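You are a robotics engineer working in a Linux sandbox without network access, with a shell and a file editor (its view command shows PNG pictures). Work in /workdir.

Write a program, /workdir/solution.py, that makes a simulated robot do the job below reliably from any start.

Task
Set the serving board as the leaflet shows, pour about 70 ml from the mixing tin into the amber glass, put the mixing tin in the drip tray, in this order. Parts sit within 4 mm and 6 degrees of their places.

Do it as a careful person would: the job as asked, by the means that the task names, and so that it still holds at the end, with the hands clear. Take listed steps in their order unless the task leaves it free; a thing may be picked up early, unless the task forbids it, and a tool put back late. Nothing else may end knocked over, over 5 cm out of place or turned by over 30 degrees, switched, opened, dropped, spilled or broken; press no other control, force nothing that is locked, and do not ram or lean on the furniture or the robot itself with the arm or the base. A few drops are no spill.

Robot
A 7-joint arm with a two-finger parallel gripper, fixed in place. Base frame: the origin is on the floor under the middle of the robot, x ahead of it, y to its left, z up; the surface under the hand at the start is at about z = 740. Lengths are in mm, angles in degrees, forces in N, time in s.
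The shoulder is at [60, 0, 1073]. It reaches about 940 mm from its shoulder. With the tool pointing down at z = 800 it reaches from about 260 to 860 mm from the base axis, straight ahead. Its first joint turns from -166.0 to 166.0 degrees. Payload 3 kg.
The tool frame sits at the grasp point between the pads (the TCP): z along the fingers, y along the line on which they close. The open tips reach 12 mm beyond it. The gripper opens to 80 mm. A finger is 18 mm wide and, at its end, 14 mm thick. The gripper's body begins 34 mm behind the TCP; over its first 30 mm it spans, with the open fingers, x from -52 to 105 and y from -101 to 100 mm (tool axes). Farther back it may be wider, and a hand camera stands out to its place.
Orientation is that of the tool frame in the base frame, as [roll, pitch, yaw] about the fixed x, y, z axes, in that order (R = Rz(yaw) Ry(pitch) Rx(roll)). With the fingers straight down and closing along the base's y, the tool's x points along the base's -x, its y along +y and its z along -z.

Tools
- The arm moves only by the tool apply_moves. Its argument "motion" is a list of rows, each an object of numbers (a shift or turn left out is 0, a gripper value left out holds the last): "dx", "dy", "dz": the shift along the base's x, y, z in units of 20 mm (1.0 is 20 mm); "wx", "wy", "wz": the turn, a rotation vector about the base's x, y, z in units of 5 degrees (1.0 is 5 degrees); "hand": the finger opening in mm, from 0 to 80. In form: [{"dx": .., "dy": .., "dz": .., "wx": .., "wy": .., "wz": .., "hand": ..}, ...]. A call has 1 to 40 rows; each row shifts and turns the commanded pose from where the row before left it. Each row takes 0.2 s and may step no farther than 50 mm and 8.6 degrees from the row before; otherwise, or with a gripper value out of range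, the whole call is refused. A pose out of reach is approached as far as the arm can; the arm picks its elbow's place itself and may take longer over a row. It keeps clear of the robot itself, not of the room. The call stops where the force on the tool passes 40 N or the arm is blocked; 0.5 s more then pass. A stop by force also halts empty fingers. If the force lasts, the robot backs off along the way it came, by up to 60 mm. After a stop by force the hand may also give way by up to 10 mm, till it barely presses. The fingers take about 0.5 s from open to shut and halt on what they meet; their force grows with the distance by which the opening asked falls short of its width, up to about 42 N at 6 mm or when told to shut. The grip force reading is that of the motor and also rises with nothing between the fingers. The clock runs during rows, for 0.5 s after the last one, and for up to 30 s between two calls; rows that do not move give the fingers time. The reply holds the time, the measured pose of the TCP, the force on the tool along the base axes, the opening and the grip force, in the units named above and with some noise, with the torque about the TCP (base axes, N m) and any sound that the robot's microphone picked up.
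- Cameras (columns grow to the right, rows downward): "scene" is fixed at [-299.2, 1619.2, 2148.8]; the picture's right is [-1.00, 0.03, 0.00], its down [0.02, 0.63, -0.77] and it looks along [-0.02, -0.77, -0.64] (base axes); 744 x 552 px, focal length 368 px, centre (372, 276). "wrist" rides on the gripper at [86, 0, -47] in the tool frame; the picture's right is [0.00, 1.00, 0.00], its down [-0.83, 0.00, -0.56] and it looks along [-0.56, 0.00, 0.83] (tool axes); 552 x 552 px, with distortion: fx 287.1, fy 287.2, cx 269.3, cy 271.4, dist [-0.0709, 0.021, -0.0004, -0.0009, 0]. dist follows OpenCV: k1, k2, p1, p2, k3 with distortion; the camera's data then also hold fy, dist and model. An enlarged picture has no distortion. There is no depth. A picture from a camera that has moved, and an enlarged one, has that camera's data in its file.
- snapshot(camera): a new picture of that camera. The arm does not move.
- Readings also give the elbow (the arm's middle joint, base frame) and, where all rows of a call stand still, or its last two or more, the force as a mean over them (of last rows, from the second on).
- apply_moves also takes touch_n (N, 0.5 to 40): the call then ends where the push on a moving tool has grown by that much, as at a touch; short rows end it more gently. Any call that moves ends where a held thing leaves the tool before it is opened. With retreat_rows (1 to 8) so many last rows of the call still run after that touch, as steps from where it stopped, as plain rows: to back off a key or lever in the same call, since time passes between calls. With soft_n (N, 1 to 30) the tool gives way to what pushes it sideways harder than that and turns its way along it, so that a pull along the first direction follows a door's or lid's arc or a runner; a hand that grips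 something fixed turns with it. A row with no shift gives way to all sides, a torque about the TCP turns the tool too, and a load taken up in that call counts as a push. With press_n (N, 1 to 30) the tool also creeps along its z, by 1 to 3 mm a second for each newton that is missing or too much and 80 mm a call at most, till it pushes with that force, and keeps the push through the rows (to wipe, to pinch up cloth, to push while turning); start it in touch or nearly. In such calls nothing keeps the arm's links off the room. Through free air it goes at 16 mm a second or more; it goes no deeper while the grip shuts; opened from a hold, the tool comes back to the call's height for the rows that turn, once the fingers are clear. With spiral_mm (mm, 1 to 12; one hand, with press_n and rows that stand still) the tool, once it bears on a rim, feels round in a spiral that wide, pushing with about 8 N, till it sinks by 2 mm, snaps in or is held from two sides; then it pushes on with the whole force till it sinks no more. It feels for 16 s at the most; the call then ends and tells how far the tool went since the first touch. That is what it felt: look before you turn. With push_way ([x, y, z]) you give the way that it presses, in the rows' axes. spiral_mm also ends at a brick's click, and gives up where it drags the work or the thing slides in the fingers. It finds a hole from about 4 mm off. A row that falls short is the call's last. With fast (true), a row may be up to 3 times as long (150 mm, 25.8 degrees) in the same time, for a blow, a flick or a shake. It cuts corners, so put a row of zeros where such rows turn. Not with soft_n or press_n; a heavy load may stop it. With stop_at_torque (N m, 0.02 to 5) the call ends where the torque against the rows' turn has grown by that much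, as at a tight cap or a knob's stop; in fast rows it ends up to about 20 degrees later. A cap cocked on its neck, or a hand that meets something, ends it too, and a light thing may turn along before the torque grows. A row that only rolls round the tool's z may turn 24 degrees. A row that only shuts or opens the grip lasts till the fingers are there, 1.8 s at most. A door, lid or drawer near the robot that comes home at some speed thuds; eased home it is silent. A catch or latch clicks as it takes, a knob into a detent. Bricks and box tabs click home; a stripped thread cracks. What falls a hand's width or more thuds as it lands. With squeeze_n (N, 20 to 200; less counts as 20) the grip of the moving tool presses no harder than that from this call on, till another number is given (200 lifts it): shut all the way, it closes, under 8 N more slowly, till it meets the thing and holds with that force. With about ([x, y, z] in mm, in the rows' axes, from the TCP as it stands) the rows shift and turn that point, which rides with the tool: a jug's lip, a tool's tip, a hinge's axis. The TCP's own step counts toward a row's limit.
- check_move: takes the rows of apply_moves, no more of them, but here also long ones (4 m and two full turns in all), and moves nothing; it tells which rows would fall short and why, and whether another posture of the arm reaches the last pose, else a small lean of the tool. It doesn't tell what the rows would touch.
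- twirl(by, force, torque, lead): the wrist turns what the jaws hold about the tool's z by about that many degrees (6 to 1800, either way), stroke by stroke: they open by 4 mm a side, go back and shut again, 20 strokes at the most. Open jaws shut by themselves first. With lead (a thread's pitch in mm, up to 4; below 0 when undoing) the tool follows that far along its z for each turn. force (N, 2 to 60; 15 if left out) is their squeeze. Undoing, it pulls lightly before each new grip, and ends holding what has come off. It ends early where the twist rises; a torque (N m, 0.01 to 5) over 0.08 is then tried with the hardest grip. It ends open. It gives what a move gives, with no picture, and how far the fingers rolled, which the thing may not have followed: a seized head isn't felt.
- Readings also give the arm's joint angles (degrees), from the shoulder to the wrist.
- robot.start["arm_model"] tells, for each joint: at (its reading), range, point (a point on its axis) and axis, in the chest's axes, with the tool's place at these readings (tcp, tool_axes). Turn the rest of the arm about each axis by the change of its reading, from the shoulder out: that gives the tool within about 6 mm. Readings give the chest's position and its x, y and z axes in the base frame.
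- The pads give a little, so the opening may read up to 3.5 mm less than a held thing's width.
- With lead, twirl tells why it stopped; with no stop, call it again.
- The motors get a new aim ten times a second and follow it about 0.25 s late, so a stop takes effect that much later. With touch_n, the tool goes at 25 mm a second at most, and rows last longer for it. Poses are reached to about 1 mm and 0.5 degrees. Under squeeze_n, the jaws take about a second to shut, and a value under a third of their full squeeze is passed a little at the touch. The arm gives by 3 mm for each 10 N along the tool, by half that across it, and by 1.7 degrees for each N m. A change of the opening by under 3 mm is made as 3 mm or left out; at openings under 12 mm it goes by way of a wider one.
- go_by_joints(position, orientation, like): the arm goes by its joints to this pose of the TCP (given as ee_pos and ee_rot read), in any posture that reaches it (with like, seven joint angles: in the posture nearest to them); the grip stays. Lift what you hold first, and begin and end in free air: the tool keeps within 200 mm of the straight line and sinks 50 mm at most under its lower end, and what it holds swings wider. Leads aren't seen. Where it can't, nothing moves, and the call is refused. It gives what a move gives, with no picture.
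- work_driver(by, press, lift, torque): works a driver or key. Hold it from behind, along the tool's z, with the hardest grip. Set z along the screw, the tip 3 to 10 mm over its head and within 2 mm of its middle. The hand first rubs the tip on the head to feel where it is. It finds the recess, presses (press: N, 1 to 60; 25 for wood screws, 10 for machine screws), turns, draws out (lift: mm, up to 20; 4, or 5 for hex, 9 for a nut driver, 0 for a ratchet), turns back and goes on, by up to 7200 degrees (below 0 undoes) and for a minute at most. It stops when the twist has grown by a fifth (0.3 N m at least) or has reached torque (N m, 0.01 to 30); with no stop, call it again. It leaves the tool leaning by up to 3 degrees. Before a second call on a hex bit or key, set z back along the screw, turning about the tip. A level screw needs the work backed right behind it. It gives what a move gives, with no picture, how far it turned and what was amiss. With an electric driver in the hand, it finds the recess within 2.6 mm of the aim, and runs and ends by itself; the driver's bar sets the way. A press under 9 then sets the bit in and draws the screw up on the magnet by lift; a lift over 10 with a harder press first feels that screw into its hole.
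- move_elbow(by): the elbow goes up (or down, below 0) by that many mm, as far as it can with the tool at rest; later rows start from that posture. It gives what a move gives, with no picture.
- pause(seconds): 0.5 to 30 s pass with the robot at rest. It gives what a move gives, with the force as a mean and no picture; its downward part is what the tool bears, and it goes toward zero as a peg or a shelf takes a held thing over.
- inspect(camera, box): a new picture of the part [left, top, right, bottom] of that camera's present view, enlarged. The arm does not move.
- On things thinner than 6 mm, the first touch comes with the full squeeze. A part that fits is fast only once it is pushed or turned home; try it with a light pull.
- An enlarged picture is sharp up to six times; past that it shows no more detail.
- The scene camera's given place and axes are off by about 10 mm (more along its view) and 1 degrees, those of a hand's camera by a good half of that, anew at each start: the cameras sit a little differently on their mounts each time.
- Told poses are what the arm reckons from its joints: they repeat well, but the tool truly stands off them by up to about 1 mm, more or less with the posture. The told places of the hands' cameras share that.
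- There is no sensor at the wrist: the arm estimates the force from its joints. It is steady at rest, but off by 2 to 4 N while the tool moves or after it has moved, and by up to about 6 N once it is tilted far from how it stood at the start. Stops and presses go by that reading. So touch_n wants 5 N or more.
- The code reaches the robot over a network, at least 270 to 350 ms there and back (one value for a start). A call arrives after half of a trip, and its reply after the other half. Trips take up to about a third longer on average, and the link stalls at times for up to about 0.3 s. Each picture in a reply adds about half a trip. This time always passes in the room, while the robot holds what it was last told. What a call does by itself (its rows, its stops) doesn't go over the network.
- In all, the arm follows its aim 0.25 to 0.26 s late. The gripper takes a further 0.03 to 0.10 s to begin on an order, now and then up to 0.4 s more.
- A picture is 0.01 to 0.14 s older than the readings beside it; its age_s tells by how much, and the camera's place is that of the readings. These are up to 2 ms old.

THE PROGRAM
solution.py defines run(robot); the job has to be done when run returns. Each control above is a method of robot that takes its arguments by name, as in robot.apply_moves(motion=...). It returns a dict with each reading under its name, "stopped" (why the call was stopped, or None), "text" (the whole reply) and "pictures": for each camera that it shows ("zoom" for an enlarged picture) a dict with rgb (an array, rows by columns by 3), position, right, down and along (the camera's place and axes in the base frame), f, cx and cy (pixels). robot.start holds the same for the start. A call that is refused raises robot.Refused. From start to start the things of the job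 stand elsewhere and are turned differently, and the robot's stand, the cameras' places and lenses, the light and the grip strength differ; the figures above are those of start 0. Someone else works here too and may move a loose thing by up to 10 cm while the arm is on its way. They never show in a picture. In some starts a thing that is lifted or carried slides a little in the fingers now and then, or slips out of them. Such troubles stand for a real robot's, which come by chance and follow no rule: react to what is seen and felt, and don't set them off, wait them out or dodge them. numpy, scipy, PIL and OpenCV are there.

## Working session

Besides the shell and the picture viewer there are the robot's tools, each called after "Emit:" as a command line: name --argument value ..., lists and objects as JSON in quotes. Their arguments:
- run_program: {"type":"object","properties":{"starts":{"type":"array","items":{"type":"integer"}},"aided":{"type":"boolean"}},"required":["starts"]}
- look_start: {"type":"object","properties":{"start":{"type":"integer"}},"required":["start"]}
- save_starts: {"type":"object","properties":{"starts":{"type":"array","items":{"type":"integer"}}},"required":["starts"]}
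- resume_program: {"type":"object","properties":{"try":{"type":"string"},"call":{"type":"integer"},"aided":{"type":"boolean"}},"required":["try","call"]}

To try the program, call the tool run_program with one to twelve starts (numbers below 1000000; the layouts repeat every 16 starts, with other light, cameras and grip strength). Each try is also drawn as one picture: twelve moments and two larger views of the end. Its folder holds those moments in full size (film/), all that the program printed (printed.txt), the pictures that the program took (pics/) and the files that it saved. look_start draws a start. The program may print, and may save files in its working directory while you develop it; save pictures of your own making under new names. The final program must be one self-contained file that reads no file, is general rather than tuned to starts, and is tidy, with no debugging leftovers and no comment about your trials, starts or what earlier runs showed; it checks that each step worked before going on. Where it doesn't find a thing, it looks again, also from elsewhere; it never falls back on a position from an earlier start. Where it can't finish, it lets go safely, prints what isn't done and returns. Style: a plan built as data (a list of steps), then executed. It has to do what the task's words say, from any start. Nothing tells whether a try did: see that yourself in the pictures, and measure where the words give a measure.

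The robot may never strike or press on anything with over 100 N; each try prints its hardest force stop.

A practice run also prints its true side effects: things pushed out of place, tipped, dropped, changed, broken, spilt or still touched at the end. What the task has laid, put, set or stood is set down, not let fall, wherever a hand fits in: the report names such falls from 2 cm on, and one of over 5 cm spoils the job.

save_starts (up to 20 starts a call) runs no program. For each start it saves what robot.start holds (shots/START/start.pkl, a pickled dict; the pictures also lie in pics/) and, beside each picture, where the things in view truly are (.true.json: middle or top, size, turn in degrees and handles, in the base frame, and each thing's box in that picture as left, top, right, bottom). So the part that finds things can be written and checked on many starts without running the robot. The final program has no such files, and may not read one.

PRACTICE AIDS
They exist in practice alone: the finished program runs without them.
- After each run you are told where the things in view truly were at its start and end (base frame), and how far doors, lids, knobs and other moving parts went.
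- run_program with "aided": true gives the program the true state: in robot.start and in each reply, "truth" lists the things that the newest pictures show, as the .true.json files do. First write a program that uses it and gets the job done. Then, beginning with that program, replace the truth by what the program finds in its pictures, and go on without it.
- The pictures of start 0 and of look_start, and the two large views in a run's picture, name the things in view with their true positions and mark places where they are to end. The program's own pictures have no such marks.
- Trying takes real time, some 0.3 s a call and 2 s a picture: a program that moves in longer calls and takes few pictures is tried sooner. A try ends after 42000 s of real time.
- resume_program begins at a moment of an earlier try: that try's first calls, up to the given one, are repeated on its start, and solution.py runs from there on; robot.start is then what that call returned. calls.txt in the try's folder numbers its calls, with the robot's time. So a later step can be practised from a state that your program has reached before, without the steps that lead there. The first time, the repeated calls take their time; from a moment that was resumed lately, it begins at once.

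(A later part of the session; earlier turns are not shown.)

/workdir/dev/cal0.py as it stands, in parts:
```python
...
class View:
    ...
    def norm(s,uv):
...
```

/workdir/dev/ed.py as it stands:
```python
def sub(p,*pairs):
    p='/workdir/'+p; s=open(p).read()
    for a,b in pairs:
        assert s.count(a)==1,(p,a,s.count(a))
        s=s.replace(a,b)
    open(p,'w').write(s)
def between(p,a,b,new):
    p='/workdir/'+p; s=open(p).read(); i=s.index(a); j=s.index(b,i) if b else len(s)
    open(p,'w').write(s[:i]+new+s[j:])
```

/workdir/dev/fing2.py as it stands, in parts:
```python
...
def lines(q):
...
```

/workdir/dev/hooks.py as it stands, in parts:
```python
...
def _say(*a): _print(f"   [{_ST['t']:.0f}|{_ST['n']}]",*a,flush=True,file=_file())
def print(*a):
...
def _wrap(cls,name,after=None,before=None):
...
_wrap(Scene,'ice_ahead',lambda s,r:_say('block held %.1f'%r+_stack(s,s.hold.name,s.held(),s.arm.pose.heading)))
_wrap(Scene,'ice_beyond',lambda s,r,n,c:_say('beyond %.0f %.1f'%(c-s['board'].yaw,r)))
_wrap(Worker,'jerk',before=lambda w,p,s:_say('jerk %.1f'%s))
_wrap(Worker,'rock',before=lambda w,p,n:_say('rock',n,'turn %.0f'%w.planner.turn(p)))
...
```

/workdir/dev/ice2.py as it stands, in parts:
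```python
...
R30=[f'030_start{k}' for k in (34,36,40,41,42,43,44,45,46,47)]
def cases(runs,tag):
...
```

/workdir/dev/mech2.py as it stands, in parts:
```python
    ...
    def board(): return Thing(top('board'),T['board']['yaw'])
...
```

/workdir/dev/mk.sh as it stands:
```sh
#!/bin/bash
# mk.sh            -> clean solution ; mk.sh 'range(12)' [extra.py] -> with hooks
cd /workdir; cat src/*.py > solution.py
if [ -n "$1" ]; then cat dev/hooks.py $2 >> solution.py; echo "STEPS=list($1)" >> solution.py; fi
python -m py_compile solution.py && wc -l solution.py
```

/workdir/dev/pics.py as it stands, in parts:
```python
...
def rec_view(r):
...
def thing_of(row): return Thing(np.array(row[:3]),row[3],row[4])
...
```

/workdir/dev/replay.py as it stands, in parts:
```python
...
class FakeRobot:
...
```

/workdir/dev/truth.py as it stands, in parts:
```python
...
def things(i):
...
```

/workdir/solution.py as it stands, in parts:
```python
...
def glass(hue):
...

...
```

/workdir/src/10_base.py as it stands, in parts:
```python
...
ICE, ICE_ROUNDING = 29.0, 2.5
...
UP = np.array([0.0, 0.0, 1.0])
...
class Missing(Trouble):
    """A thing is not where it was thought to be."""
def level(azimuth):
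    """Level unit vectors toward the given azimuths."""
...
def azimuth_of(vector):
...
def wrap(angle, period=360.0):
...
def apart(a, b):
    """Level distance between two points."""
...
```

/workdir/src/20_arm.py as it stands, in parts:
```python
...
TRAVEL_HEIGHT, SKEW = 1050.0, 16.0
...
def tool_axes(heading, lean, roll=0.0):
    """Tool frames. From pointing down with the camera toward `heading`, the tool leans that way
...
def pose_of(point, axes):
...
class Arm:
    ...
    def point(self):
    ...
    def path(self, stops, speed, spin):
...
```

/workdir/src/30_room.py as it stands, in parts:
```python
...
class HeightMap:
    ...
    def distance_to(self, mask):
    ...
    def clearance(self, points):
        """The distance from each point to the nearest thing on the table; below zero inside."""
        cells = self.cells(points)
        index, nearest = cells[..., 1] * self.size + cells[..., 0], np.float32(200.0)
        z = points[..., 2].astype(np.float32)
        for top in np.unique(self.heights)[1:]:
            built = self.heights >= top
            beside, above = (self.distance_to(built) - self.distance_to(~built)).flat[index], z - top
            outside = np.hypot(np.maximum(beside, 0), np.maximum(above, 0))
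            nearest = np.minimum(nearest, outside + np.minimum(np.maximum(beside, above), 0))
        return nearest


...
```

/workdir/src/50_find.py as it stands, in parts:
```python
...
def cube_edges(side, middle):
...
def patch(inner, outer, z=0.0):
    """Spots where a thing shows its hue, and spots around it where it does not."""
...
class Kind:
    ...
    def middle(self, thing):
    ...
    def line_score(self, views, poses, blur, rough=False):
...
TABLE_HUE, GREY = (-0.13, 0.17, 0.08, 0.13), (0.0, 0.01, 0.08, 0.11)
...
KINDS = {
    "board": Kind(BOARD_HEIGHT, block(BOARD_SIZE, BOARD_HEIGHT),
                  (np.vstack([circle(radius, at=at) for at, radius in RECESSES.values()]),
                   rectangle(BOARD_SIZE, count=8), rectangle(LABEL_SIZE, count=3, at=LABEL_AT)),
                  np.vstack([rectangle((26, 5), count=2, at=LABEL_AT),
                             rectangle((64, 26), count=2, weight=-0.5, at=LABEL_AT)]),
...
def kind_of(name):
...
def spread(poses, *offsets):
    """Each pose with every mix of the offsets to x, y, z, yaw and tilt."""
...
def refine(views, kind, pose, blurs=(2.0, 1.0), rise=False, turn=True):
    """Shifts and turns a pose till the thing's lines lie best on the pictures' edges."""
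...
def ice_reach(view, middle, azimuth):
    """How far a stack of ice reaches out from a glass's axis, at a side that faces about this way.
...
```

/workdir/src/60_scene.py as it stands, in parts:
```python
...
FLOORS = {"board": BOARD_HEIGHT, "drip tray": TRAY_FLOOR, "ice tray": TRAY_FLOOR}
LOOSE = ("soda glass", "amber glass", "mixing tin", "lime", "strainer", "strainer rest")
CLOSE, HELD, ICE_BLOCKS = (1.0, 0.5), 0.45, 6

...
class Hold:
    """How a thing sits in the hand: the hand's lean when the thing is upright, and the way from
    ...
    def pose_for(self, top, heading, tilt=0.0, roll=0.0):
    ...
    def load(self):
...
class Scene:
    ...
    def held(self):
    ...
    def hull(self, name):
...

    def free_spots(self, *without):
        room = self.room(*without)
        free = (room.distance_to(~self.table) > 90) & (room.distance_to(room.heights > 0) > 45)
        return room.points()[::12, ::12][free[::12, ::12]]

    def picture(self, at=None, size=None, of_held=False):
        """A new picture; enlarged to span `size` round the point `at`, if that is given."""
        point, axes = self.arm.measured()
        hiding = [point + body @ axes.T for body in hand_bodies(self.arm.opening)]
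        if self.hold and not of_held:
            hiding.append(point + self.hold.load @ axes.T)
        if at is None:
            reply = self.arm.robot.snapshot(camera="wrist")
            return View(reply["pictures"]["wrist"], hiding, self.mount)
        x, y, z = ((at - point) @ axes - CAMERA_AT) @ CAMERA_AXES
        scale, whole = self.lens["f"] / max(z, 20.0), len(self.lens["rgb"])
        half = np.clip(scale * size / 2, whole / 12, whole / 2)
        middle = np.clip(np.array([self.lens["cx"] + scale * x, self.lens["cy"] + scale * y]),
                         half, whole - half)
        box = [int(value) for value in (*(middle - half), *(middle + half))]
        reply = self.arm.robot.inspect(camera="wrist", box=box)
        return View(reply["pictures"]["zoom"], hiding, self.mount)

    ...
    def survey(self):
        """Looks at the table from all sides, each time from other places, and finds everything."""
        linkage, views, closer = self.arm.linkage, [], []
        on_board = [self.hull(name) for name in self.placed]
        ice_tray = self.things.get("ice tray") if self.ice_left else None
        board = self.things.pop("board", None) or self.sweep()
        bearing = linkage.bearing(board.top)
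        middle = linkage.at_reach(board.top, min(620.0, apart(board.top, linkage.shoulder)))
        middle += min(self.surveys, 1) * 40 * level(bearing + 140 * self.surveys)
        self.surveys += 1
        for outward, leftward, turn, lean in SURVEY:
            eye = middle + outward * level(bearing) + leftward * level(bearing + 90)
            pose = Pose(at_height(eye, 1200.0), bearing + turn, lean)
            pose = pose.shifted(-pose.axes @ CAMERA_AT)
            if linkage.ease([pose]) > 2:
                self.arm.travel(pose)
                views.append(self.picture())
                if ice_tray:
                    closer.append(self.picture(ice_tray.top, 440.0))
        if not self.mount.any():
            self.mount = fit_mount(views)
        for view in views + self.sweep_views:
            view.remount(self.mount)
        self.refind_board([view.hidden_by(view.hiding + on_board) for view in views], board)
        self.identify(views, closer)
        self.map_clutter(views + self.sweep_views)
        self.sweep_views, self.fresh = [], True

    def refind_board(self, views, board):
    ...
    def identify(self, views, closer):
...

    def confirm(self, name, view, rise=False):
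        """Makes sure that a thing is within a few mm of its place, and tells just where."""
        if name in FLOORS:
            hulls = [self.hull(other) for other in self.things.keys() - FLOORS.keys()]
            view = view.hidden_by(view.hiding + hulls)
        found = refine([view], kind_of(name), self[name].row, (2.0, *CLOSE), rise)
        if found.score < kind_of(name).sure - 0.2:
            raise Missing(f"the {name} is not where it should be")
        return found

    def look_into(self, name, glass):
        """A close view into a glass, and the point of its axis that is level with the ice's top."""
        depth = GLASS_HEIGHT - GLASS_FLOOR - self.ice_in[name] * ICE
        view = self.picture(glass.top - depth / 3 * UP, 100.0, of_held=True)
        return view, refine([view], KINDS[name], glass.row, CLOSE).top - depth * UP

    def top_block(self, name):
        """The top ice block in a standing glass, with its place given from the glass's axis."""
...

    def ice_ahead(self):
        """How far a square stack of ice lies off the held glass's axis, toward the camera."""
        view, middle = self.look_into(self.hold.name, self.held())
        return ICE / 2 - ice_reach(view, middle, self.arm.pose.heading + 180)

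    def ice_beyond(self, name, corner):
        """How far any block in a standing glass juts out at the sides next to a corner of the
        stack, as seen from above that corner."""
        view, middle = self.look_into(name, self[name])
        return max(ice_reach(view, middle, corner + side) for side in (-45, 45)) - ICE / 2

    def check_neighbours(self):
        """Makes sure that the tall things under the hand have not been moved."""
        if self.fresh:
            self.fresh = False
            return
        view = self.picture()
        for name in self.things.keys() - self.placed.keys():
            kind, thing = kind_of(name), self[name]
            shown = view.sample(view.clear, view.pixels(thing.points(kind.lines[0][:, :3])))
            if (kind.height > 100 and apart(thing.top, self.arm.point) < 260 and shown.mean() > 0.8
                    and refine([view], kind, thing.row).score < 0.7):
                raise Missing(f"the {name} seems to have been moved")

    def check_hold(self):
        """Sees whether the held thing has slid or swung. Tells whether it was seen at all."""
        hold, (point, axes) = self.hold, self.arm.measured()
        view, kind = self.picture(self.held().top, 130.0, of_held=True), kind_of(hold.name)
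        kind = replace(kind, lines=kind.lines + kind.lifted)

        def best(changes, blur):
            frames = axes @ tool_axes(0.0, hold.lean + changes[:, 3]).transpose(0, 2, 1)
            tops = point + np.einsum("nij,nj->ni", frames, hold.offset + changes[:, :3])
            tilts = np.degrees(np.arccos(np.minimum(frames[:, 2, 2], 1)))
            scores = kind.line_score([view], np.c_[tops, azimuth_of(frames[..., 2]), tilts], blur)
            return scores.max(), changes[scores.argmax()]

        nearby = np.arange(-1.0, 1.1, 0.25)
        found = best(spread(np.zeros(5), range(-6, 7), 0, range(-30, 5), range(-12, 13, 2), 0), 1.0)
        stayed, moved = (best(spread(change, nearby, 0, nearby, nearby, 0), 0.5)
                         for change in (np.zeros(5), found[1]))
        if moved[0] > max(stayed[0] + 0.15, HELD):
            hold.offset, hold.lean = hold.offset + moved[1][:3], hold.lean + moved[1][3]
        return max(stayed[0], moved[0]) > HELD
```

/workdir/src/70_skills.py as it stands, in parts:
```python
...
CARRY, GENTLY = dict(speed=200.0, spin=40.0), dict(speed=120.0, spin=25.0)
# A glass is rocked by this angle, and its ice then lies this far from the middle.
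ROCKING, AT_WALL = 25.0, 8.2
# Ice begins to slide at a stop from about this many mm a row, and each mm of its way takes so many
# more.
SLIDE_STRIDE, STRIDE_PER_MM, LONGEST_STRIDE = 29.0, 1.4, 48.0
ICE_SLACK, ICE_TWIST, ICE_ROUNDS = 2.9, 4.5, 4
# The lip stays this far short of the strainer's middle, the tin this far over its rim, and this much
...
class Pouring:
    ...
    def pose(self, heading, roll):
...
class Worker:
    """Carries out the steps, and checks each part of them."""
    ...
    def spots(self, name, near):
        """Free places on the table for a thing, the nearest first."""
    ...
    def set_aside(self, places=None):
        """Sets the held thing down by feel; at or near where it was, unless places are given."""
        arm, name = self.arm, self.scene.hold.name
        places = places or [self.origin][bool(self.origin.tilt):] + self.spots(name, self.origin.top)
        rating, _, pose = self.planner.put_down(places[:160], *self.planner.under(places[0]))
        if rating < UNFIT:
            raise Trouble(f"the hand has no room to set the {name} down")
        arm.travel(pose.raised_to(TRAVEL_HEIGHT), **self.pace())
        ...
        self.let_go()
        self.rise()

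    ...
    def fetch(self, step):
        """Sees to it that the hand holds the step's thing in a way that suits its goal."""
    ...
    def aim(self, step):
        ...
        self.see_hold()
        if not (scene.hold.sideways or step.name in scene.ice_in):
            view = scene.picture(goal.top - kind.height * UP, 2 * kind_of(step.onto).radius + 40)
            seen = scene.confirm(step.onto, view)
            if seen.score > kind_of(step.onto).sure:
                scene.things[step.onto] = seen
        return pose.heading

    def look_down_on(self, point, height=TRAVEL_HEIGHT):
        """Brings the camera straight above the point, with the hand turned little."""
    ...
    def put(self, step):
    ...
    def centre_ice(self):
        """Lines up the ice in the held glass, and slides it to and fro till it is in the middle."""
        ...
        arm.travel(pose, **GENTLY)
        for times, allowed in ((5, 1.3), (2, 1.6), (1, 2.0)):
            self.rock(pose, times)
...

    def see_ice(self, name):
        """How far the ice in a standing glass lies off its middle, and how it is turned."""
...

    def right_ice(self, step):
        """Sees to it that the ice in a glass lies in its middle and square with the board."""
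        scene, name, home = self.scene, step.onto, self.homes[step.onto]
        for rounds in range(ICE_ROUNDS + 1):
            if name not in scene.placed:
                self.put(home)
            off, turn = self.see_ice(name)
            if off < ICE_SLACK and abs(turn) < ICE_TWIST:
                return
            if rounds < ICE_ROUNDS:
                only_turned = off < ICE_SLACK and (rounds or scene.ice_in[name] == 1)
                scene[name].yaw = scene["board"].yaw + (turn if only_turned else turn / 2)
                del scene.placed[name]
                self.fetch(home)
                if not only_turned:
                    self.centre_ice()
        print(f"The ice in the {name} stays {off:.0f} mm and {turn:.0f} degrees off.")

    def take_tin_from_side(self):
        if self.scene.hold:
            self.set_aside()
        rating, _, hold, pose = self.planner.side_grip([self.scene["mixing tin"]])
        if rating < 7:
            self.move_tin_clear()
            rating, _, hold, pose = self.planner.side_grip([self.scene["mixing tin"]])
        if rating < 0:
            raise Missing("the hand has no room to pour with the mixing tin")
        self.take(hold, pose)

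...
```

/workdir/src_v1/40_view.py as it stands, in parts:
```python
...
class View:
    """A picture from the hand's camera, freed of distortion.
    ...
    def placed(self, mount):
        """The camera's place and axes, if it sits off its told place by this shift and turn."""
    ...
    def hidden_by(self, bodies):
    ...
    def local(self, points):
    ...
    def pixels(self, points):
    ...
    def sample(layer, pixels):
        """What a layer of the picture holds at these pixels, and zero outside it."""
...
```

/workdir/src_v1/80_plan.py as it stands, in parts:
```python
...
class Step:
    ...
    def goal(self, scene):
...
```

View /workdir/dev/v.png

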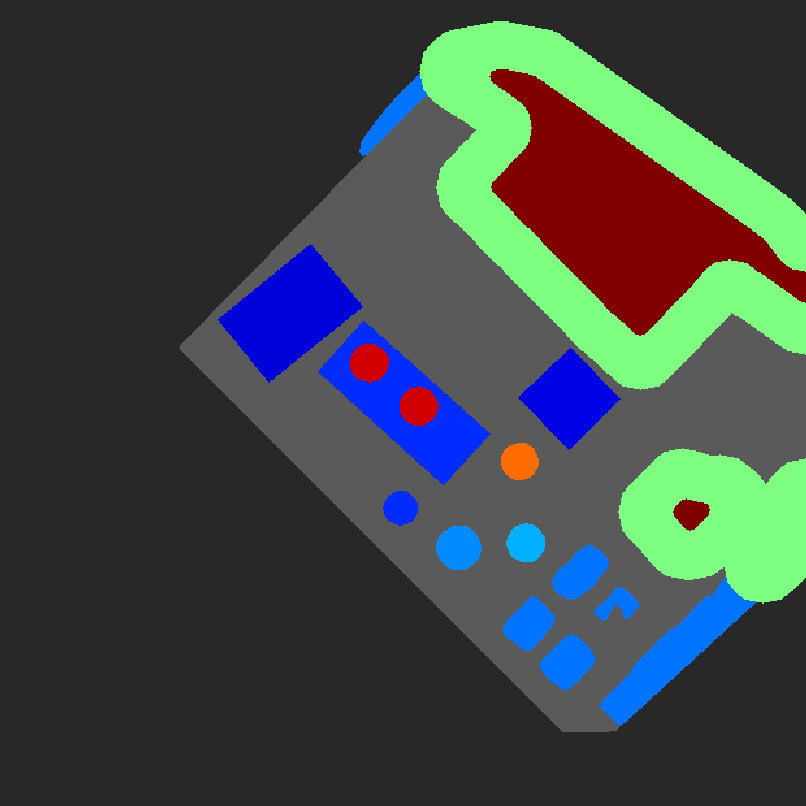

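```bash
cd /workdir && cat > /tmp/e4.py <<'EOF'
import sys; sys.path.insert(0,'/workdir/dev')
from ed import *
between('src/60_scene.py','    def ice_beyond','    def check_neighbours','')
sub('dev/hooks.py',("_wrap(Scene,'ice_beyond',lambda s,r,n,c:_say('beyond %.0f %.1f'%(c-s['board'].yaw,r)))\n",""))
between('src/60_scene.py','    def free_spots','    def picture','''    def free_spots(self, name):
        """Places on the table for a thing, so far from its edge that it would not topple off."""
        room = self.room(name)
        inland = room.distance_to(~self.table) > max(45.0, 0.65 * kind_of(name).height)
        free = inland & (room.distance_to(room.heights > 0) > 45)
        return room.points()[::12, ::12][free[::12, ::12]]

''')
between('src/60_scene.py','    def confirm','    def look_into','''    def past_others(self, name, view):
        """The view of a board or tray, less what other things hide of it."""
        others = self.things.keys() - FLOORS.keys() if name in FLOORS else ()
        return view.hidden_by(view.hiding + [self.hull(other) for other in others])

    def shown(self, name, view):
        """The share of a thing's lines that the view shows."""
        points = self[name].points(np.vstack(kind_of(name).lines)[:, :3])
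        return view.sample(self.past_others(name, view).clear, view.pixels(points)).mean()

    def confirm(self, name, view, rise=False):
        """Makes sure that a thing is within a few mm of its place, and tells just where."""
        kind, view = kind_of(name), self.past_others(name, view)
        found = refine([view], kind, self[name].row, (2.0, *CLOSE), rise)
        if found.score < kind.sure - 0.2:
            raise Missing(f"the {name} is not where it should be")
        return found

''')
sub('src/60_scene.py',("""            shown = view.sample(view.clear, view.pixels(thing.points(kind.lines[0][:, :3])))
            if (kind.height > 100 and apart(thing.top, self.arm.point) < 260 and shown.mean() > 0.8
                    and refine([view], kind, thing.row).score < 0.7):
""","""            if (kind.height > 100 and apart(thing.top, self.arm.point) < 260
                    and self.shown(name, view) > 0.8 and refine([view], kind, thing.row).score < 0.7):
"""))
between('src/60_scene.py','        def best(changes, blur)',None,'''        def best(blur, start, ahead, up, swing):
            changes = spread(start, ahead, 0, up, swing, 0)
            frames = axes @ tool_axes(0.0, hold.lean + changes[:, 3]).transpose(0, 2, 1)
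            tops = point + np.einsum("nij,nj->ni", frames, hold.offset + changes[:, :3])
            tilts = np.degrees(np.arccos(np.minimum(frames[:, 2, 2], 1)))
            scores = kind.line_score([view], np.c_[tops, azimuth_of(frames[..., 2]), tilts], blur)
            scores -= SWING_DOUBT * abs(changes[:, 3])
            return scores.max(), changes[scores.argmax()]

        still, nearby = np.zeros(5), np.arange(-1.0, 1.1, 0.25)
        starts = (still, best(0.5, still, 5 * nearby, 2 * nearby, 0)[1],
                  best(1.0, still, range(-6, 7), range(-30, 5), range(-12, 13, 2))[1])
        stayed, *others = (best(0.5, start, nearby, nearby, nearby) for start in starts)
        score, change = max(others, key=lambda found: found[0])
        if score > max(stayed[0] + 0.1, HELD):
            hold.offset, hold.lean = hold.offset + change[:3], hold.lean + change[3]
        return max(stayed[0], score) > HELD
''')
sub('src/60_scene.py',("CLOSE, HELD, ICE_BLOCKS = (1.0, 0.5), 0.45, 6","CLOSE, HELD, SWING_DOUBT, ICE_BLOCKS = (1.0, 0.5), 0.45, 0.02, 6"))
EOF
python /tmp/e4.py; cat > dev/held9.py <<'EOF'
import sys; sys.path.insert(0,'/workdir/dev')
from replay import *
from multiprocessing import Pool
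TN={'lime':'garnish lime','strainer':'cone strainer'}
def one(n):
    out=[]; sh=[]
    if not os.path.exists(f'/workdir/runs/{n}/log.pkl'): return out,sh
    w=Worker(FakeRobot(n)); s=w.scene
    for r in load(n):
        if r['tag'] in('put','drop','right_ice') and r['hold'] and 'board' in r['things'] and r['hold'][0].endswith(('glass','lime')):
            s.things={k:thing_of(v) for k,v in r['things'].items()}; v=rec_view(r)
            sh.append((n,r['n'],r['hold'][0],round(r['hold'][1]),s.shown('board',v),refine([s.past_others('board',v)],KINDS['board'],s['board'].row,(2.,1.,.5)).score))
        if r['tag']!='check_hold': continue
        t=[t for t in r['truth'] if t['name']==TN.get(r['hold'][0],r['hold'][0])]
        if not t: continue
        s.hold=Hold(r['hold'][0],r['hold'][1],r['hold'][2].copy()); w.arm.reading=r['reading']; s.picture=lambda *a,**k:rec_view(r)
        k=kind_of(s.hold.name); e0=k.middle(s.held())-t[0]['centre']; ok=s.check_hold(); e1=k.middle(s.held())-t[0]['centre']
        out.append((n,r['n'],s.hold.name,ok,e0,e1,s.hold.offset-r['hold'][2],s.hold.lean-r['hold'][1],t[0]['tilt']))
    return out,sh
if __name__=='__main__':
    cv2.setNumThreads(1)
    runs=[n for n in sorted(os.listdir('/workdir/runs')) if n[:3] in sys.argv[1:]]
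    with Pool(2) as p: R=p.map(one,runs)
    D=sum((a for a,b in R),[]); print(len(D))
    for d in D:
        if not d[3] or d[6].any() or d[7] or np.linalg.norm(d[5])>3.2: print(*d)
    S=np.array([x[4:] for a,b in R for x in b])
    for lo in np.arange(0,.8,.1): m=(S[:,0]>=lo)&(S[:,0]<lo+.1); print('%.1f'%lo,m.sum(),np.round(np.sort(S[m,1])[:4],2).tolist())
EOF
time python dev/held9.py 016 017 030 039
```

```text
688
016_start0 83 strainer False [ 0.3 -0.6  0.9] [ 0.3 -0.6  0.9] [0. 0. 0.] 0.0 51
016_start0 88 strainer False [ 0.  -0.3 -0.3] [ 0.  -0.3 -0.3] [0. 0. 0.] 0.0 1
016_start0 124 mixing tin True [ 0.2 -0.1  0.5] [ 0.4 -0.5 -1.6] [-0.2  0.  -2. ] 0.75 0
016_start0 129 mixing tin True [ 1.3  1.5 -0.5] [-0.2  0.2 -1.2] [ 0.2  0.  -2. ] 0.25 73
016_start0 132 mixing tin True [0.2 0.3 1.2] [ 0.4  0.1 -1.1] [ 0.2  0.  -2.2] 0.0 0
016_start3 125 mixing tin True [-3.5 -0.1 -0.3] [-3.5 -0.1 -0.3] [0. 0. 0.] 0.0 1
016_start3 133 mixing tin True [-1.6  1.5 -0.4] [ 3.6  3.7 -0.5] [3.2 0.  0.2] 2.5 6
016_start5 114 mixing tin True [-0.5  0.2  0.9] [-1.3  0.2 -1.1] [-1.2  0.  -2. ] 0.5 0
017_start0 340 strainer False [ 0.1 -0.4 -1.5] [ 0.1 -0.4 -1.5] [0. 0. 0.] 0.0 51
017_start0 345 strainer False [-0.3  1.2 -1.2] [-0.3  1.2 -1.2] [0. 0. 0.] 0.0 0
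017_start0 370 mixing tin True [-0.7  0.4  0.4] [-0.3  0.  -1.9] [ 0.2  0.  -2.2] 0.25 0
017_start0 380 mixing tin True [0.2 0.1 1.3] [-0.   0.2 -1. ] [-0.5  0.  -2.2] 0.25 0
017_start3 347 mixing tin True [-2.3 -0.2 -4.2] [-3.8 -1.1  0.1] [-1.2  0.   4.2] -0.5 2
030_start34 38 soda glass True [-0.5 -0.6  1.3] [ 0.2  0.6 -0.7] [-1.5  0.  -2. ] 0.5 0
030_start34 351 strainer True [-0.9  0.6  3.7] [-0.8  0.4 -0.3] [ 0.2  0.  -4. ] 0.0 0
030_start34 407 mixing tin True [ 2.  -0.4 -2.8] [ 2.  -0.4 -2.8] [0. 0. 0.] 0.0 2
030_start41 37 soda glass True [ 1.  -0.6  0.3] [-0.8 -1.  -1.9] [-2.   0.  -2.2] 0.5 0
030_start41 744 mixing tin True [-0.8  0.3  0.6] [-0.2 -0.  -1.9] [ 0.2  0.  -2.5] 0.5 1
030_start41 755 mixing tin True [-0.1  0.6  0.5] [-0.3 -0.4 -1.5] [ 1.  0. -2.] 0.0 0
030_start42 444 soda glass True [-1.8  1.8  1.4] [-0.2  0.7  0.1] [ 2.   0.  -1.2] 0.0 0
030_start42 450 soda glass True [-2.2  1.4 -0.7] [-0.3  0.1 -0.3] [2.2 0.  0.5] 0.25 0
030_start42 456 soda glass True [-2.5  2.1 -1.1] [-0.1  0.4 -0.1] [3. 0. 1.] 0.0 0
030_start42 480 soda glass True [ 2.6 -1.3 -0.6] [ 0.8  0.1 -0.2] [2.2 0.  0.5] 0.25 0
030_start42 565 soda glass True [ 2.2 -0.3  1.2] [ 0.3  1.  -0.1] [ 2.   0.  -1.2] 1.0 1
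030_start43 394 soda glass True [-3.7  0.9  0. ] [-0.5 -0.2 -1.3] [ 3.2  0.  -1.2] 0.75 0
030_start44 208 amber glass True [ 2.  -1.1  0. ] [-0.5  0.1 -0. ] [2.8 0.  0. ] 0.25 1
030_start44 214 amber glass True [ 2.6 -0.2  0.7] [ 0.3  0.9 -0.6] [ 2.2  0.  -1.2] 1.75 0
030_start44 226 amber glass True [ 3.5 -1.1 -1.1] [ 3.5 -1.1 -1.1] [0. 0. 0.] 0.0 3
030_start44 232 amber glass True [ 3.8 -1.8 -1.6] [ 3.8 -1.8 -1.6] [0. 0. 0.] 0.0 2
030_start44 238 amber glass True [ 4.1 -1.9 -1.8] [ 4.1 -1.9 -1.8] [0. 0. 0.] 0.0 2
030_start44 244 amber glass True [ 3.9 -1.3 -1.8] [ 3.9 -1.3 -1.8] [0. 0. 0.] 0.0 2
030_start44 250 amber glass True [ 3.4 -1.6 -1.6] [ 3.4 -1.6 -1.6] [0. 0. 0.] 0.0 2
030_start44 255 amber glass True [ 3.7 -2.3 -1.6] [ 3.7 -2.3 -1.6] [0. 0. 0.] 0.0 2
030_start46 42 soda glass False [-0.5 -1.1 -0.8] [-0.5 -1.1 -0.8] [0. 0. 0.] 0.0 0
030_start46 452 soda glass True [-1.7 -0.   0.3] [-0.3 -0.6 -0.7] [ 1.5  0.  -1. ] 0.0 0
030_start46 488 soda glass True [-3.8  2.   0.2] [-1.1  0.9 -0.3] [ 3.   0.  -0.5] -0.5 0
030_start46 493 soda glass True [-1.5  1.8 -5. ] [-1.5  1.8 -5. ] [0. 0. 0.] 0.0 1
030_start46 543 soda glass True [-0.9 -0.   0.3] [ 0.3 -0.5 -1.5] [ 1.2  0.  -1.8] 0.25 1
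030_start46 597 soda glass True [-1.3 -0.1  1.2] [-0.3 -0.5 -0.8] [ 1.  0. -2.] 0.5 0
030_start46 887 strainer False [-0.1 -0.   0.3] [-0.1 -0.   0.3] [0. 0. 0.] 0.0 52
030_start46 892 strainer False [ 0.3 -0.4  0.5] [ 0.3 -0.4  0.5] [0. 0. 0.] 0.0 2
030_start46 916 mixing tin True [-0.7 -0.3  2.1] [ 0.6 -0.3 -0.9] [ 1.2  0.  -3. ] 0.0 0
030_start46 918 mixing tin True [-4.3 -0.1 -0.2] [-4.3 -0.1 -0.2] [0. 0. 0.] 0.0 0
030_start46 945 mixing tin True [-0.8  1.3  0.5] [ 0.2 -0.2 -0.6] [ 0.8  0.  -2. ] 0.0 62
030_start47 38 soda glass True [-0.3 -0.5  1.1] [ 0.1  0.9 -1.4] [-1.5  0.  -2.5] 0.5 0
039_start26 120 amber glass False [ 0.9 -0.1  1.1] [ 0.9 -0.1  1.1] [0. 0. 0.] 0.0 1
039_start26 509 soda glass True [ 2.  -0.8  0.2] [ 0.3  0.4 -0.6] [ 2.   0.  -0.8] 0.25 0
039_start26 533 soda glass True [-2.   2.1  0.4] [ 1.1 -0.2 -0.4] [ 3.8  0.  -0.8] 0.5 0
039_start4 67 amber glass True [ 0.1 -1.8  0.5] [ 1.4  0.5 -1.7] [-2.8  0.  -2.2] 0.25 1
039_start5 224 amber glass True [-3.   1.6 -1.1] [-0.8  0.9 -0.8] [-2.2  0.   0.2] 0.0 0
039_start5 235 amber glass True [-0.3 -1.2 -0.4] [-2.   0.3 -1.4] [ 2.  0. -1.] 1.25 1
039_start5 240 amber glass True [ 4.2 -5.  -3.2] [ 4.2 -5.  -3.2] [0. 0. 0.] 0.0 6
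039_start8 72 amber glass False [0.3 0.2 0. ] [0.3 0.2 0. ] [0. 0. 0.] 0.0 0
0.0 1 [0.13]
0.1 12 [0.4, 0.4, 0.45, 0.46]
0.2 27 [0.63, 0.65, 0.66, 0.66]
0.3 23 [0.67, 0.72, 0.75, 0.87]
0.4 18 [0.62, 0.7, 0.96, 0.98]
0.5 6 [0.79, 1.02, 1.11, 1.18]
0.6 16 [0.78, 1.05, 1.08, 1.09]
0.7 2 [1.05, 1.16]
real	1m3.081s
user	1m57.136s
sys	0m5.680s
```

```bash
cd /workdir && cat > /tmp/e5.py <<'EOF'
import sys; sys.path.insert(0,'/workdir/dev')
from ed import *
sub('src/60_scene.py',("stayed[0] + 0.1,","stayed[0] + 0.15,"))
between('src/70_skills.py',"        if not (scene.hold.sideways or step.name in scene.ice_in):","        return pose.heading","""        view = scene.picture(goal.top - kind.height * UP, 2 * kind_of(step.onto).radius + 40)
        if step.name not in scene.ice_in and not scene.hold.sideways \\
                and scene.shown(step.onto, view) > 0.25:
            seen = scene.confirm(step.onto, view)
            if seen.score > kind_of(step.onto).sure:
                scene.things[step.onto] = seen
""")
sub('src/70_skills.py',("""        view = scene.picture(goal.top - kind.height * UP, 2 * kind_of(step.onto).radius + 40)
        if step.name not in scene.ice_in and not scene.hold.sideways \\
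                and scene.shown(step.onto, view) > 0.25:
""","""        if scene.hold.sideways or step.name in scene.ice_in:
            return pose.heading
        view = scene.picture(goal.top - kind.height * UP, 2 * kind_of(step.onto).radius + 40)
        if scene.shown(step.onto, view) > 0.25:
"""))
between('src/70_skills.py','    def see_ice','    def take_tin_from_side','''    def right_ice(self, step):
        """Sees to it that the ice in a glass lies in its middle and square with the board.

        The hand takes the glass square with its ice, and sets it down square with the board.
        """
        scene, name, home = self.scene, step.onto, self.homes[step.onto]
        alike = scene.ice_in[name] == 1
        for rounds in range(ICE_ROUNDS + 1):
            if name not in scene.placed:
                self.put(home)
            self.look_down_on(scene[name].top, scene[name].top[2] + 45)
            block = scene.top_block(name)
            off, turn = np.linalg.norm(block.top), wrap(block.yaw - scene["board"].yaw, 90)
            centred = block.score > 0.75 and off < ICE_SLACK
            if centred and abs(turn) < ICE_TWIST:
                return
            if rounds < ICE_ROUNDS:
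                alike = alike or (rounds > 0 and abs(turn) < 10)
                twist = turn if alike else turn - np.clip(turn, -ROCKED_SQUARE, ROCKED_SQUARE)
                scene[name].yaw = scene["board"].yaw + twist
                del scene.placed[name]
                self.fetch(home)
                if not (alike and centred):
                    self.centre_ice()
        print(f"The ice in the {name} stays {off:.0f} mm and {turn:.0f} degrees off.")

''')
sub('src/70_skills.py',("""# A glass is rocked by this angle, and its ice then lies this far from the middle.
ROCKING, AT_WALL = 25.0, 8.2
""","""# A glass is rocked by this angle. Ice that is askew by no more than the second angle comes square,
# and lies this far from the middle.
ROCKING, ROCKED_SQUARE, AT_WALL = 25.0, 22.0, 8.2
"""),("ICE_SLACK, ICE_TWIST, ICE_ROUNDS = 2.9, 4.5, 4","ICE_SLACK, ICE_TWIST, ICE_ROUNDS = 2.8, 4.5, 4"),("((5, 1.3), (2, 1.6), (1, 2.0))","((7, 1.3), (2, 1.6), (1, 2.0))"))
sub('src/60_scene.py',("""        ice_tray = self.things.get("ice tray") if self.ice_left else None
""","""        ice_tray = self.things.get("ice tray") if self.ice_left else None
        yaws = {name: self.things[name].yaw for name in self.ice_in.keys() & self.things.keys()}
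"""),("""        self.identify(views, closer)
""","""        self.identify(views, closer)
        for name in yaws.keys() & self.things.keys():
            self[name].yaw = yaws[name]
"""))
EOF
python /tmp/e5.py; python dev/held9.py 016 017 030 039 | grep -v "0. 0. 0.\] 0.0"
```

```text
688
016_start0 124 mixing tin True [ 0.2 -0.1  0.5] [ 0.4 -0.5 -1.6] [-0.2  0.  -2. ] 0.75 0
017_start3 347 mixing tin True [-2.3 -0.2 -4.2] [-3.8 -1.1  0.1] [-1.2  0.   4.2] -0.5 2
030_start34 351 strainer True [-0.9  0.6  3.7] [-0.8  0.4 -0.3] [ 0.2  0.  -4. ] 0.0 0
030_start42 444 soda glass True [-1.8  1.8  1.4] [-0.2  0.7  0.1] [ 2.   0.  -1.2] 0.0 0
030_start42 565 soda glass True [ 2.2 -0.3  1.2] [ 0.3  1.  -0.1] [ 2.   0.  -1.2] 1.0 1
030_start43 394 soda glass True [-3.7  0.9  0. ] [-0.5 -0.2 -1.3] [ 3.2  0.  -1.2] 0.75 0
030_start46 488 soda glass True [-3.8  2.   0.2] [-1.1  0.9 -0.3] [ 3.   0.  -0.5] -0.5 0
030_start46 916 mixing tin True [-0.7 -0.3  2.1] [ 0.6 -0.3 -0.9] [ 1.2  0.  -3. ] 0.0 0
039_start26 533 soda glass True [-2.   2.1  0.4] [ 1.1 -0.2 -0.4] [ 3.8  0.  -0.8] 0.5 0
039_start5 235 amber glass True [-0.3 -1.2 -0.4] [-2.   0.3 -1.4] [ 2.  0. -1.] 1.25 1
0.0 1 [0.13]
0.1 12 [0.4, 0.4, 0.45, 0.46]
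0.2 27 [0.63, 0.65, 0.66, 0.66]
0.3 23 [0.67, 0.72, 0.75, 0.87]
0.4 18 [0.62, 0.7, 0.96, 0.98]
0.5 6 [0.79, 1.02, 1.11, 1.18]
0.6 16 [0.78, 1.05, 1.08, 1.09]
0.7 2 [1.05, 1.16]
```

```bash
cd /workdir && cat > /tmp/e6.py <<'EOF'
import sys; sys.path.insert(0,'/workdir/dev')
from ed import *
sub('src/60_scene.py',("stayed[0] + 0.15,","stayed[0] + 0.08,"),
("            scores -= SWING_DOUBT * abs(changes[:, 3])\n","            scores -= 0.02 * abs(changes[:, 3]) + 0.025 * np.minimum(abs(changes[:, 2]), 3)\n"),
("CLOSE, HELD, SWING_DOUBT, ICE_BLOCKS = (1.0, 0.5), 0.45, 0.02, 6","CLOSE, HELD, ICE_BLOCKS = (1.0, 0.5), 0.42, 6"),
('''        """Sees whether the held thing has slid or swung. Tells whether it was seen at all."""
''','''        """Sees whether the held thing has rolled, slid or swung, which takes ever plainer signs.
        Tells whether it was seen at all."""
'''))
EOF
python /tmp/e6.py; python dev/held9.py 016 017 030 039 | grep -v "True.*0. 0. 0.\] 0.0" | head -40; cat > dev/ice8.py <<'EOF'
import sys; sys.path.insert(0,'/workdir/dev')
from ice2 import *
R39=[f'039_start{k}' for k in (0,2,4,5,7,8,26,45)]
E=[]
for n,r,name,g,tg,cs in cases(R30+R39,'ice_ahead'):
    if r['hold'][1]<35 or tg['tilt']>1: continue
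    v=rec_view(r); h=pose_of(None,Rotation.from_euler('xyz',r['reading']['ee_rot'],degrees=True).as_matrix()).heading
    if abs(wrap(cs[-1]['yaw']-h,90))>8: continue
    true=np.subtract(cs[-1]['centre'],tg['centre'])@level(h); depth=128-29*len(cs); row=[]
    k=KINDS[name]
    def wide():
        P=spread(g.row,np.arange(-5,5.1,.5),np.arange(-5,5.1,.5),0,0,0); return refine([v],k,P[k.line_score([v],P,.5).argmax()],(.5,))
    for rim in (refine([v],k,g.row,CLOSE),refine([v],k,g.row,(2.,1.,.5)),wide()):
        row+=[(rim.top-tg['centre'])@level(h),14.5-ice_reach(v,rim.top-depth*UP,h+180)-true]
    E.append(row)
E=np.array(E); print(len(E),'mean',E.mean(0).round(2).tolist(),'sd',E.std(0).round(2).tolist(),'>1.8',(abs(E)>1.8).sum(0))
EOF
python dev/ice8.py
```

```text
688
016_start0 83 strainer False [ 0.3 -0.6  0.9] [ 0.3 -0.6  0.9] [0. 0. 0.] 0.0 51
016_start0 88 strainer False [ 0.  -0.3 -0.3] [ 0.  -0.3 -0.3] [0. 0. 0.] 0.0 1
016_start0 124 mixing tin True [ 0.2 -0.1  0.5] [ 0.4 -0.5 -1.6] [-0.2  0.  -2. ] 0.75 0
016_start0 129 mixing tin True [ 1.3  1.5 -0.5] [-0.2  0.2 -1.2] [ 0.2  0.  -2. ] 0.25 73
016_start0 132 mixing tin True [0.2 0.3 1.2] [ 0.6 -0.3 -0.8] [ 0.2  0.  -2. ] 0.5 0
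016_start3 133 mixing tin True [-1.6  1.5 -0.4] [ 3.6  3.7 -0.7] [3.5 0.  0. ] 2.25 6
016_start5 114 mixing tin True [-0.5  0.2  0.9] [-1.3  0.2 -1.1] [-1.2  0.  -2. ] 0.5 0
017_start0 340 strainer False [ 0.1 -0.4 -1.5] [ 0.1 -0.4 -1.5] [0. 0. 0.] 0.0 51
017_start0 345 strainer False [-0.3  1.2 -1.2] [-0.3  1.2 -1.2] [0. 0. 0.] 0.0 0
017_start0 370 mixing tin True [-0.7  0.4  0.4] [-0.3  0.  -1.9] [ 0.2  0.  -2.2] 0.25 0
017_start0 380 mixing tin True [0.2 0.1 1.3] [-0.   0.2 -1. ] [-0.5  0.  -2.2] 0.25 0
017_start3 347 mixing tin True [-2.3 -0.2 -4.2] [-3.8 -1.1  0.1] [-1.2  0.   4.2] -0.5 2
030_start34 38 soda glass True [-0.5 -0.6  1.3] [ 0.2  0.6 -0.7] [-1.5  0.  -2. ] 0.5 0
030_start34 351 strainer True [-0.9  0.6  3.7] [-0.8  0.4 -0.3] [ 0.2  0.  -4. ] 0.0 0
030_start41 37 soda glass True [ 1.  -0.6  0.3] [-0.3 -0.9 -1.7] [-1.5  0.  -2. ] 0.5 0
030_start41 744 mixing tin True [-0.8  0.3  0.6] [-0.2 -0.  -1.9] [ 0.2  0.  -2.5] 0.5 1
030_start41 755 mixing tin True [-0.1  0.6  0.5] [-0.3 -0.4 -1.5] [ 1.  0. -2.] 0.0 0
030_start42 444 soda glass True [-1.8  1.8  1.4] [-0.2  0.7  0.4] [ 2.  0. -1.] 0.0 0
030_start42 450 soda glass True [-2.2  1.4 -0.7] [-0.5  0.2 -0.8] [2. 0. 0.] 0.25 0
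030_start42 456 soda glass True [-2.5  2.1 -1.1] [-0.3  0.6 -0.6] [2.8 0.  0.5] 0.0 0
030_start42 462 soda glass True [-1.9  1.2 -0.6] [-0.4  0.2 -0.7] [1.8 0.  0. ] 0.25 0
030_start42 468 soda glass True [-1.5  1.  -1.3] [ 0.3 -0.3 -0.8] [2.2 0.  0.5] 0.0 0
030_start42 474 soda glass True [-1.9  1.  -0.9] [-0.2 -0.2 -0.7] [2.  0.  0.2] 0.5 0
030_start42 480 soda glass True [ 2.6 -1.3 -0.6] [ 1.  -0.1 -0.7] [2. 0. 0.] 0.25 0
030_start42 565 soda glass True [ 2.2 -0.3  1.2] [0.1 1.2 0.2] [ 2.2  0.  -1. ] 1.0 1
030_start43 394 soda glass True [-3.7  0.9  0. ] [-0.4 -0.3 -0.8] [ 3.5  0.  -0.8] 0.0 0
030_start44 208 amber glass True [ 2.  -1.1  0. ] [-0.5  0.1 -0. ] [2.8 0.  0. ] 0.25 1
030_start44 214 amber glass True [ 2.6 -0.2  0.7] [0.2 1.  0.4] [ 2.5  0.  -0.2] 1.0 0
030_start46 452 soda glass True [-1.7 -0.   0.3] [-0.3 -0.6 -0.7] [ 1.5  0.  -1. ] 0.0 0
030_start46 476 soda glass True [-1.9  1.  -0.5] [-0.3  0.3 -1. ] [ 1.8  0.  -0.5] -0.25 0
030_start46 488 soda glass True [-3.8  2.   0.2] [-0.9  0.8 -0. ] [ 3.2  0.  -0.2] -0.5 0
030_start46 543 soda glass True [-0.9 -0.   0.3] [ 0.3 -0.5 -1.2] [ 1.2  0.  -1.5] 0.25 1
030_start46 597 soda glass True [-1.3 -0.1  1.2] [-0.3 -0.5 -0.6] [ 1.   0.  -1.8] 0.5 0
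030_start46 887 strainer False [-0.1 -0.   0.3] [-0.1 -0.   0.3] [0. 0. 0.] 0.0 52
030_start46 892 strainer False [ 0.3 -0.4  0.5] [ 0.3 -0.4  0.5] [0. 0. 0.] 0.0 2
030_start46 916 mixing tin True [-0.7 -0.3  2.1] [ 0.6 -0.3 -0.9] [ 1.2  0.  -3. ] 0.0 0
030_start46 945 mixing tin True [-0.8  1.3  0.5] [ 0.2  0.  -0.5] [ 0.8  0.  -1.8] 0.0 62
030_start47 38 soda glass True [-0.3 -0.5  1.1] [ 0.   0.6 -1.1] [-1.2  0.  -2.2] 0.5 0
039_start26 120 amber glass False [ 0.9 -0.1  1.1] [ 0.9 -0.1  1.1] [0. 0. 0.] 0.0 1
223 mean [0.11, -0.02, 0.6, -0.49, 0.15, -0.06] sd [0.77, 0.77, 1.29, 1.24, 0.66, 0.72] >1.8 [ 5  6 40 36  3  4]
```

```bash
cd /workdir && cat > /tmp/e7.py <<'EOF'
import sys; sys.path.insert(0,'/workdir/dev')
from ed import *
sub('src/60_scene.py',("""        view = self.picture(glass.top - depth / 3 * UP, 100.0, of_held=True)
        return view, refine([view], KINDS[name], glass.row, CLOSE).top - depth * UP
""","""        view, kind = self.picture(glass.top - depth / 3 * UP, 100.0, of_held=True), KINDS[name]
        poses = spread(glass.row, *[np.arange(-5.0, 5.1, 0.5)] * 2, 0, 0, 0)
        rim = refine([view], kind, poses[kind.line_score([view], poses, 0.5).argmax()], (0.5,))
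        return view, rim.top - depth * UP
"""))
EOF
python /tmp/e7.py; dev/mk.sh; awk 'length>100{print FILENAME":"FNR": "$0}' src/*.py; python - <<'EOF'
import re,ast
s=open('/workdir/solution.py').read(); t=ast.parse(s)
names=set()
for n in ast.walk(t):
    if isinstance(n,(ast.FunctionDef,ast.ClassDef)): names.add(n.name)
    if isinstance(n,ast.Name) and isinstance(n.ctx,ast.Store) and n.id.isupper(): names.add(n.id)
    if isinstance(n,ast.Attribute) and isinstance(n.ctx,ast.Store): names.add(n.attr)
print([n for n in names if len(re.findall(r'\b'+n+r'\b',s))<2])
EOF
python -m pyflakes solution.py 2>&1 | head
```

```text
1834 solution.py
src/20_arm.py:215:                 self.reading = self.robot.go_by_joints(position=point.tolist(), like=angles.tolist(),
src/30_room.py:72:             beside, above = (self.distance_to(built) - self.distance_to(~built)).flat[index], z - top
src/40_view.py:119:         dark, light = View.sample(grey, local[..., :2] / local[..., 2:] * views[0].f + views[0].centre)
src/50_find.py:151:                            (cube_edges(ICE - 2 * ICE_ROUNDING, -ICE / 2),), patch(9, 50), GREY, 90.0),
src/55_liquid.py:30:     """What the tin holds, from the size of the liquid's yellow surface as seen through the mouth."""
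src/60_scene.py:190:             floor = self.floor(self["ice tray"].top, min(190.0 + 120 * len(self.doubts), 430.0), 3.5)
src/60_scene.py:290:                     and self.shown(name, view) > 0.8 and refine([view], kind, thing.row).score < 0.7):
src/70_skills.py:33: # The lip stays this far short of the strainer's middle, the tin this far over its rim, and this much
src/70_skills.py:66:         pose, way = self.hold.pose_for(self.mouth, heading, roll=roll), np.copysign(90 - SKEW, -roll)
src/70_skills.py:188:         return {way: max((rating, bearing + turn, side) for rating, (turn, side) in zip(ratings, ways)
src/70_skills.py:308:         places = places or [self.origin][bool(self.origin.tilt):] + self.spots(name, self.origin.top)
['__getitem__']
python3.13: No module named pyflakes
```

```bash
cd /workdir && cat > /tmp/e8.py <<'EOF'
import sys; sys.path.insert(0,'/workdir/dev')
from ed import *
sub('src/20_arm.py',("""                self.reading = self.robot.go_by_joints(position=point.tolist(), like=angles.tolist(),
                                                       orientation=turn.tolist())
""","""                self.reading = self.robot.go_by_joints(
                    position=point.tolist(), orientation=turn.tolist(), like=angles.tolist())
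"""))
sub('src/30_room.py',("""            built = self.heights >= top
            beside, above = (self.distance_to(built) - self.distance_to(~built)).flat[index], z - top
""","""            built, above = self.heights >= top, z - top
            beside = (self.distance_to(built) - self.distance_to(~built)).flat[index]
"""))
sub('src/40_view.py',("""        dark, light = View.sample(grey, local[..., :2] / local[..., 2:] * views[0].f + views[0].centre)
""","""        pixels = local[..., :2] / local[..., 2:] * views[0].f + views[0].centre
        dark, light = View.sample(grey, pixels)
"""))
sub('src/50_find.py',("""                           (cube_edges(ICE - 2 * ICE_ROUNDING, -ICE / 2),), patch(9, 50), GREY, 90.0),
""","""                           (cube_edges(ICE - 2 * ICE_ROUNDING, -ICE / 2),),
                           patch(9, 50), GREY, 90.0),
"""))
sub('src/55_liquid.py',("from the size of the liquid's yellow surface as seen through the mouth.","from the size of the liquid's surface as seen through the mouth."))
sub('src/60_scene.py',("""            floor = self.floor(self["ice tray"].top, min(190.0 + 120 * len(self.doubts), 430.0), 3.5)
""","""            radius = min(190.0 + 120 * len(self.doubts), 430.0)
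            floor = self.floor(self["ice tray"].top, radius, 3.5)
"""),("""            if (kind.height > 100 and apart(thing.top, self.arm.point) < 260
                    and self.shown(name, view) > 0.8 and refine([view], kind, thing.row).score < 0.7):
""","""            near = kind.height > 100 and apart(thing.top, self.arm.point) < 260
            if near and self.shown(name, view) > 0.8 and refine([view], kind, thing.row).score < 0.7:
"""))
sub('src/60_scene.py',("""            if near and self.shown(name, view) > 0.8 and refine([view], kind, thing.row).score < 0.7:
""","""            if (near and self.shown(name, view) > 0.8
                    and refine([view], kind, thing.row).score < 0.7):
"""))
sub('src/70_skills.py',("""# The lip stays this far short of the strainer's middle, the tin this far over its rim, and this much
# liquid stays""","""# The lip stays this far short of the strainer's middle, the tin this far over its rim, and this
# much liquid stays"""),
("""        pose, way = self.hold.pose_for(self.mouth, heading, roll=roll), np.copysign(90 - SKEW, -roll)
""","""        pose = self.hold.pose_for(self.mouth, heading, roll=roll)
        way = np.copysign(90 - SKEW, -roll)
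"""),
("""        return {way: max((rating, bearing + turn, side) for rating, (turn, side) in zip(ratings, ways)
                         if turn * way > 0) for way in (-1, 1)}
""","""        return {way: max((rating, bearing + turn, side)
                         for rating, (turn, side) in zip(ratings, ways) if turn * way > 0)
                for way in (-1, 1)}
"""),
("""        arm, name = self.arm, self.scene.hold.name
        places = places or [self.origin][bool(self.origin.tilt):] + self.spots(name, self.origin.top)
""","""        arm, name, origin = self.arm, self.scene.hold.name, self.origin
        places = places or ([] if origin.tilt else [origin]) + self.spots(name, origin.top)
"""))
EOF
python /tmp/e8.py; awk 'length>100{print FILENAME":"FNR": "$0}' src/*.py; dev/mk.sh 'range(18)'
```

```text
1932 solution.py
```

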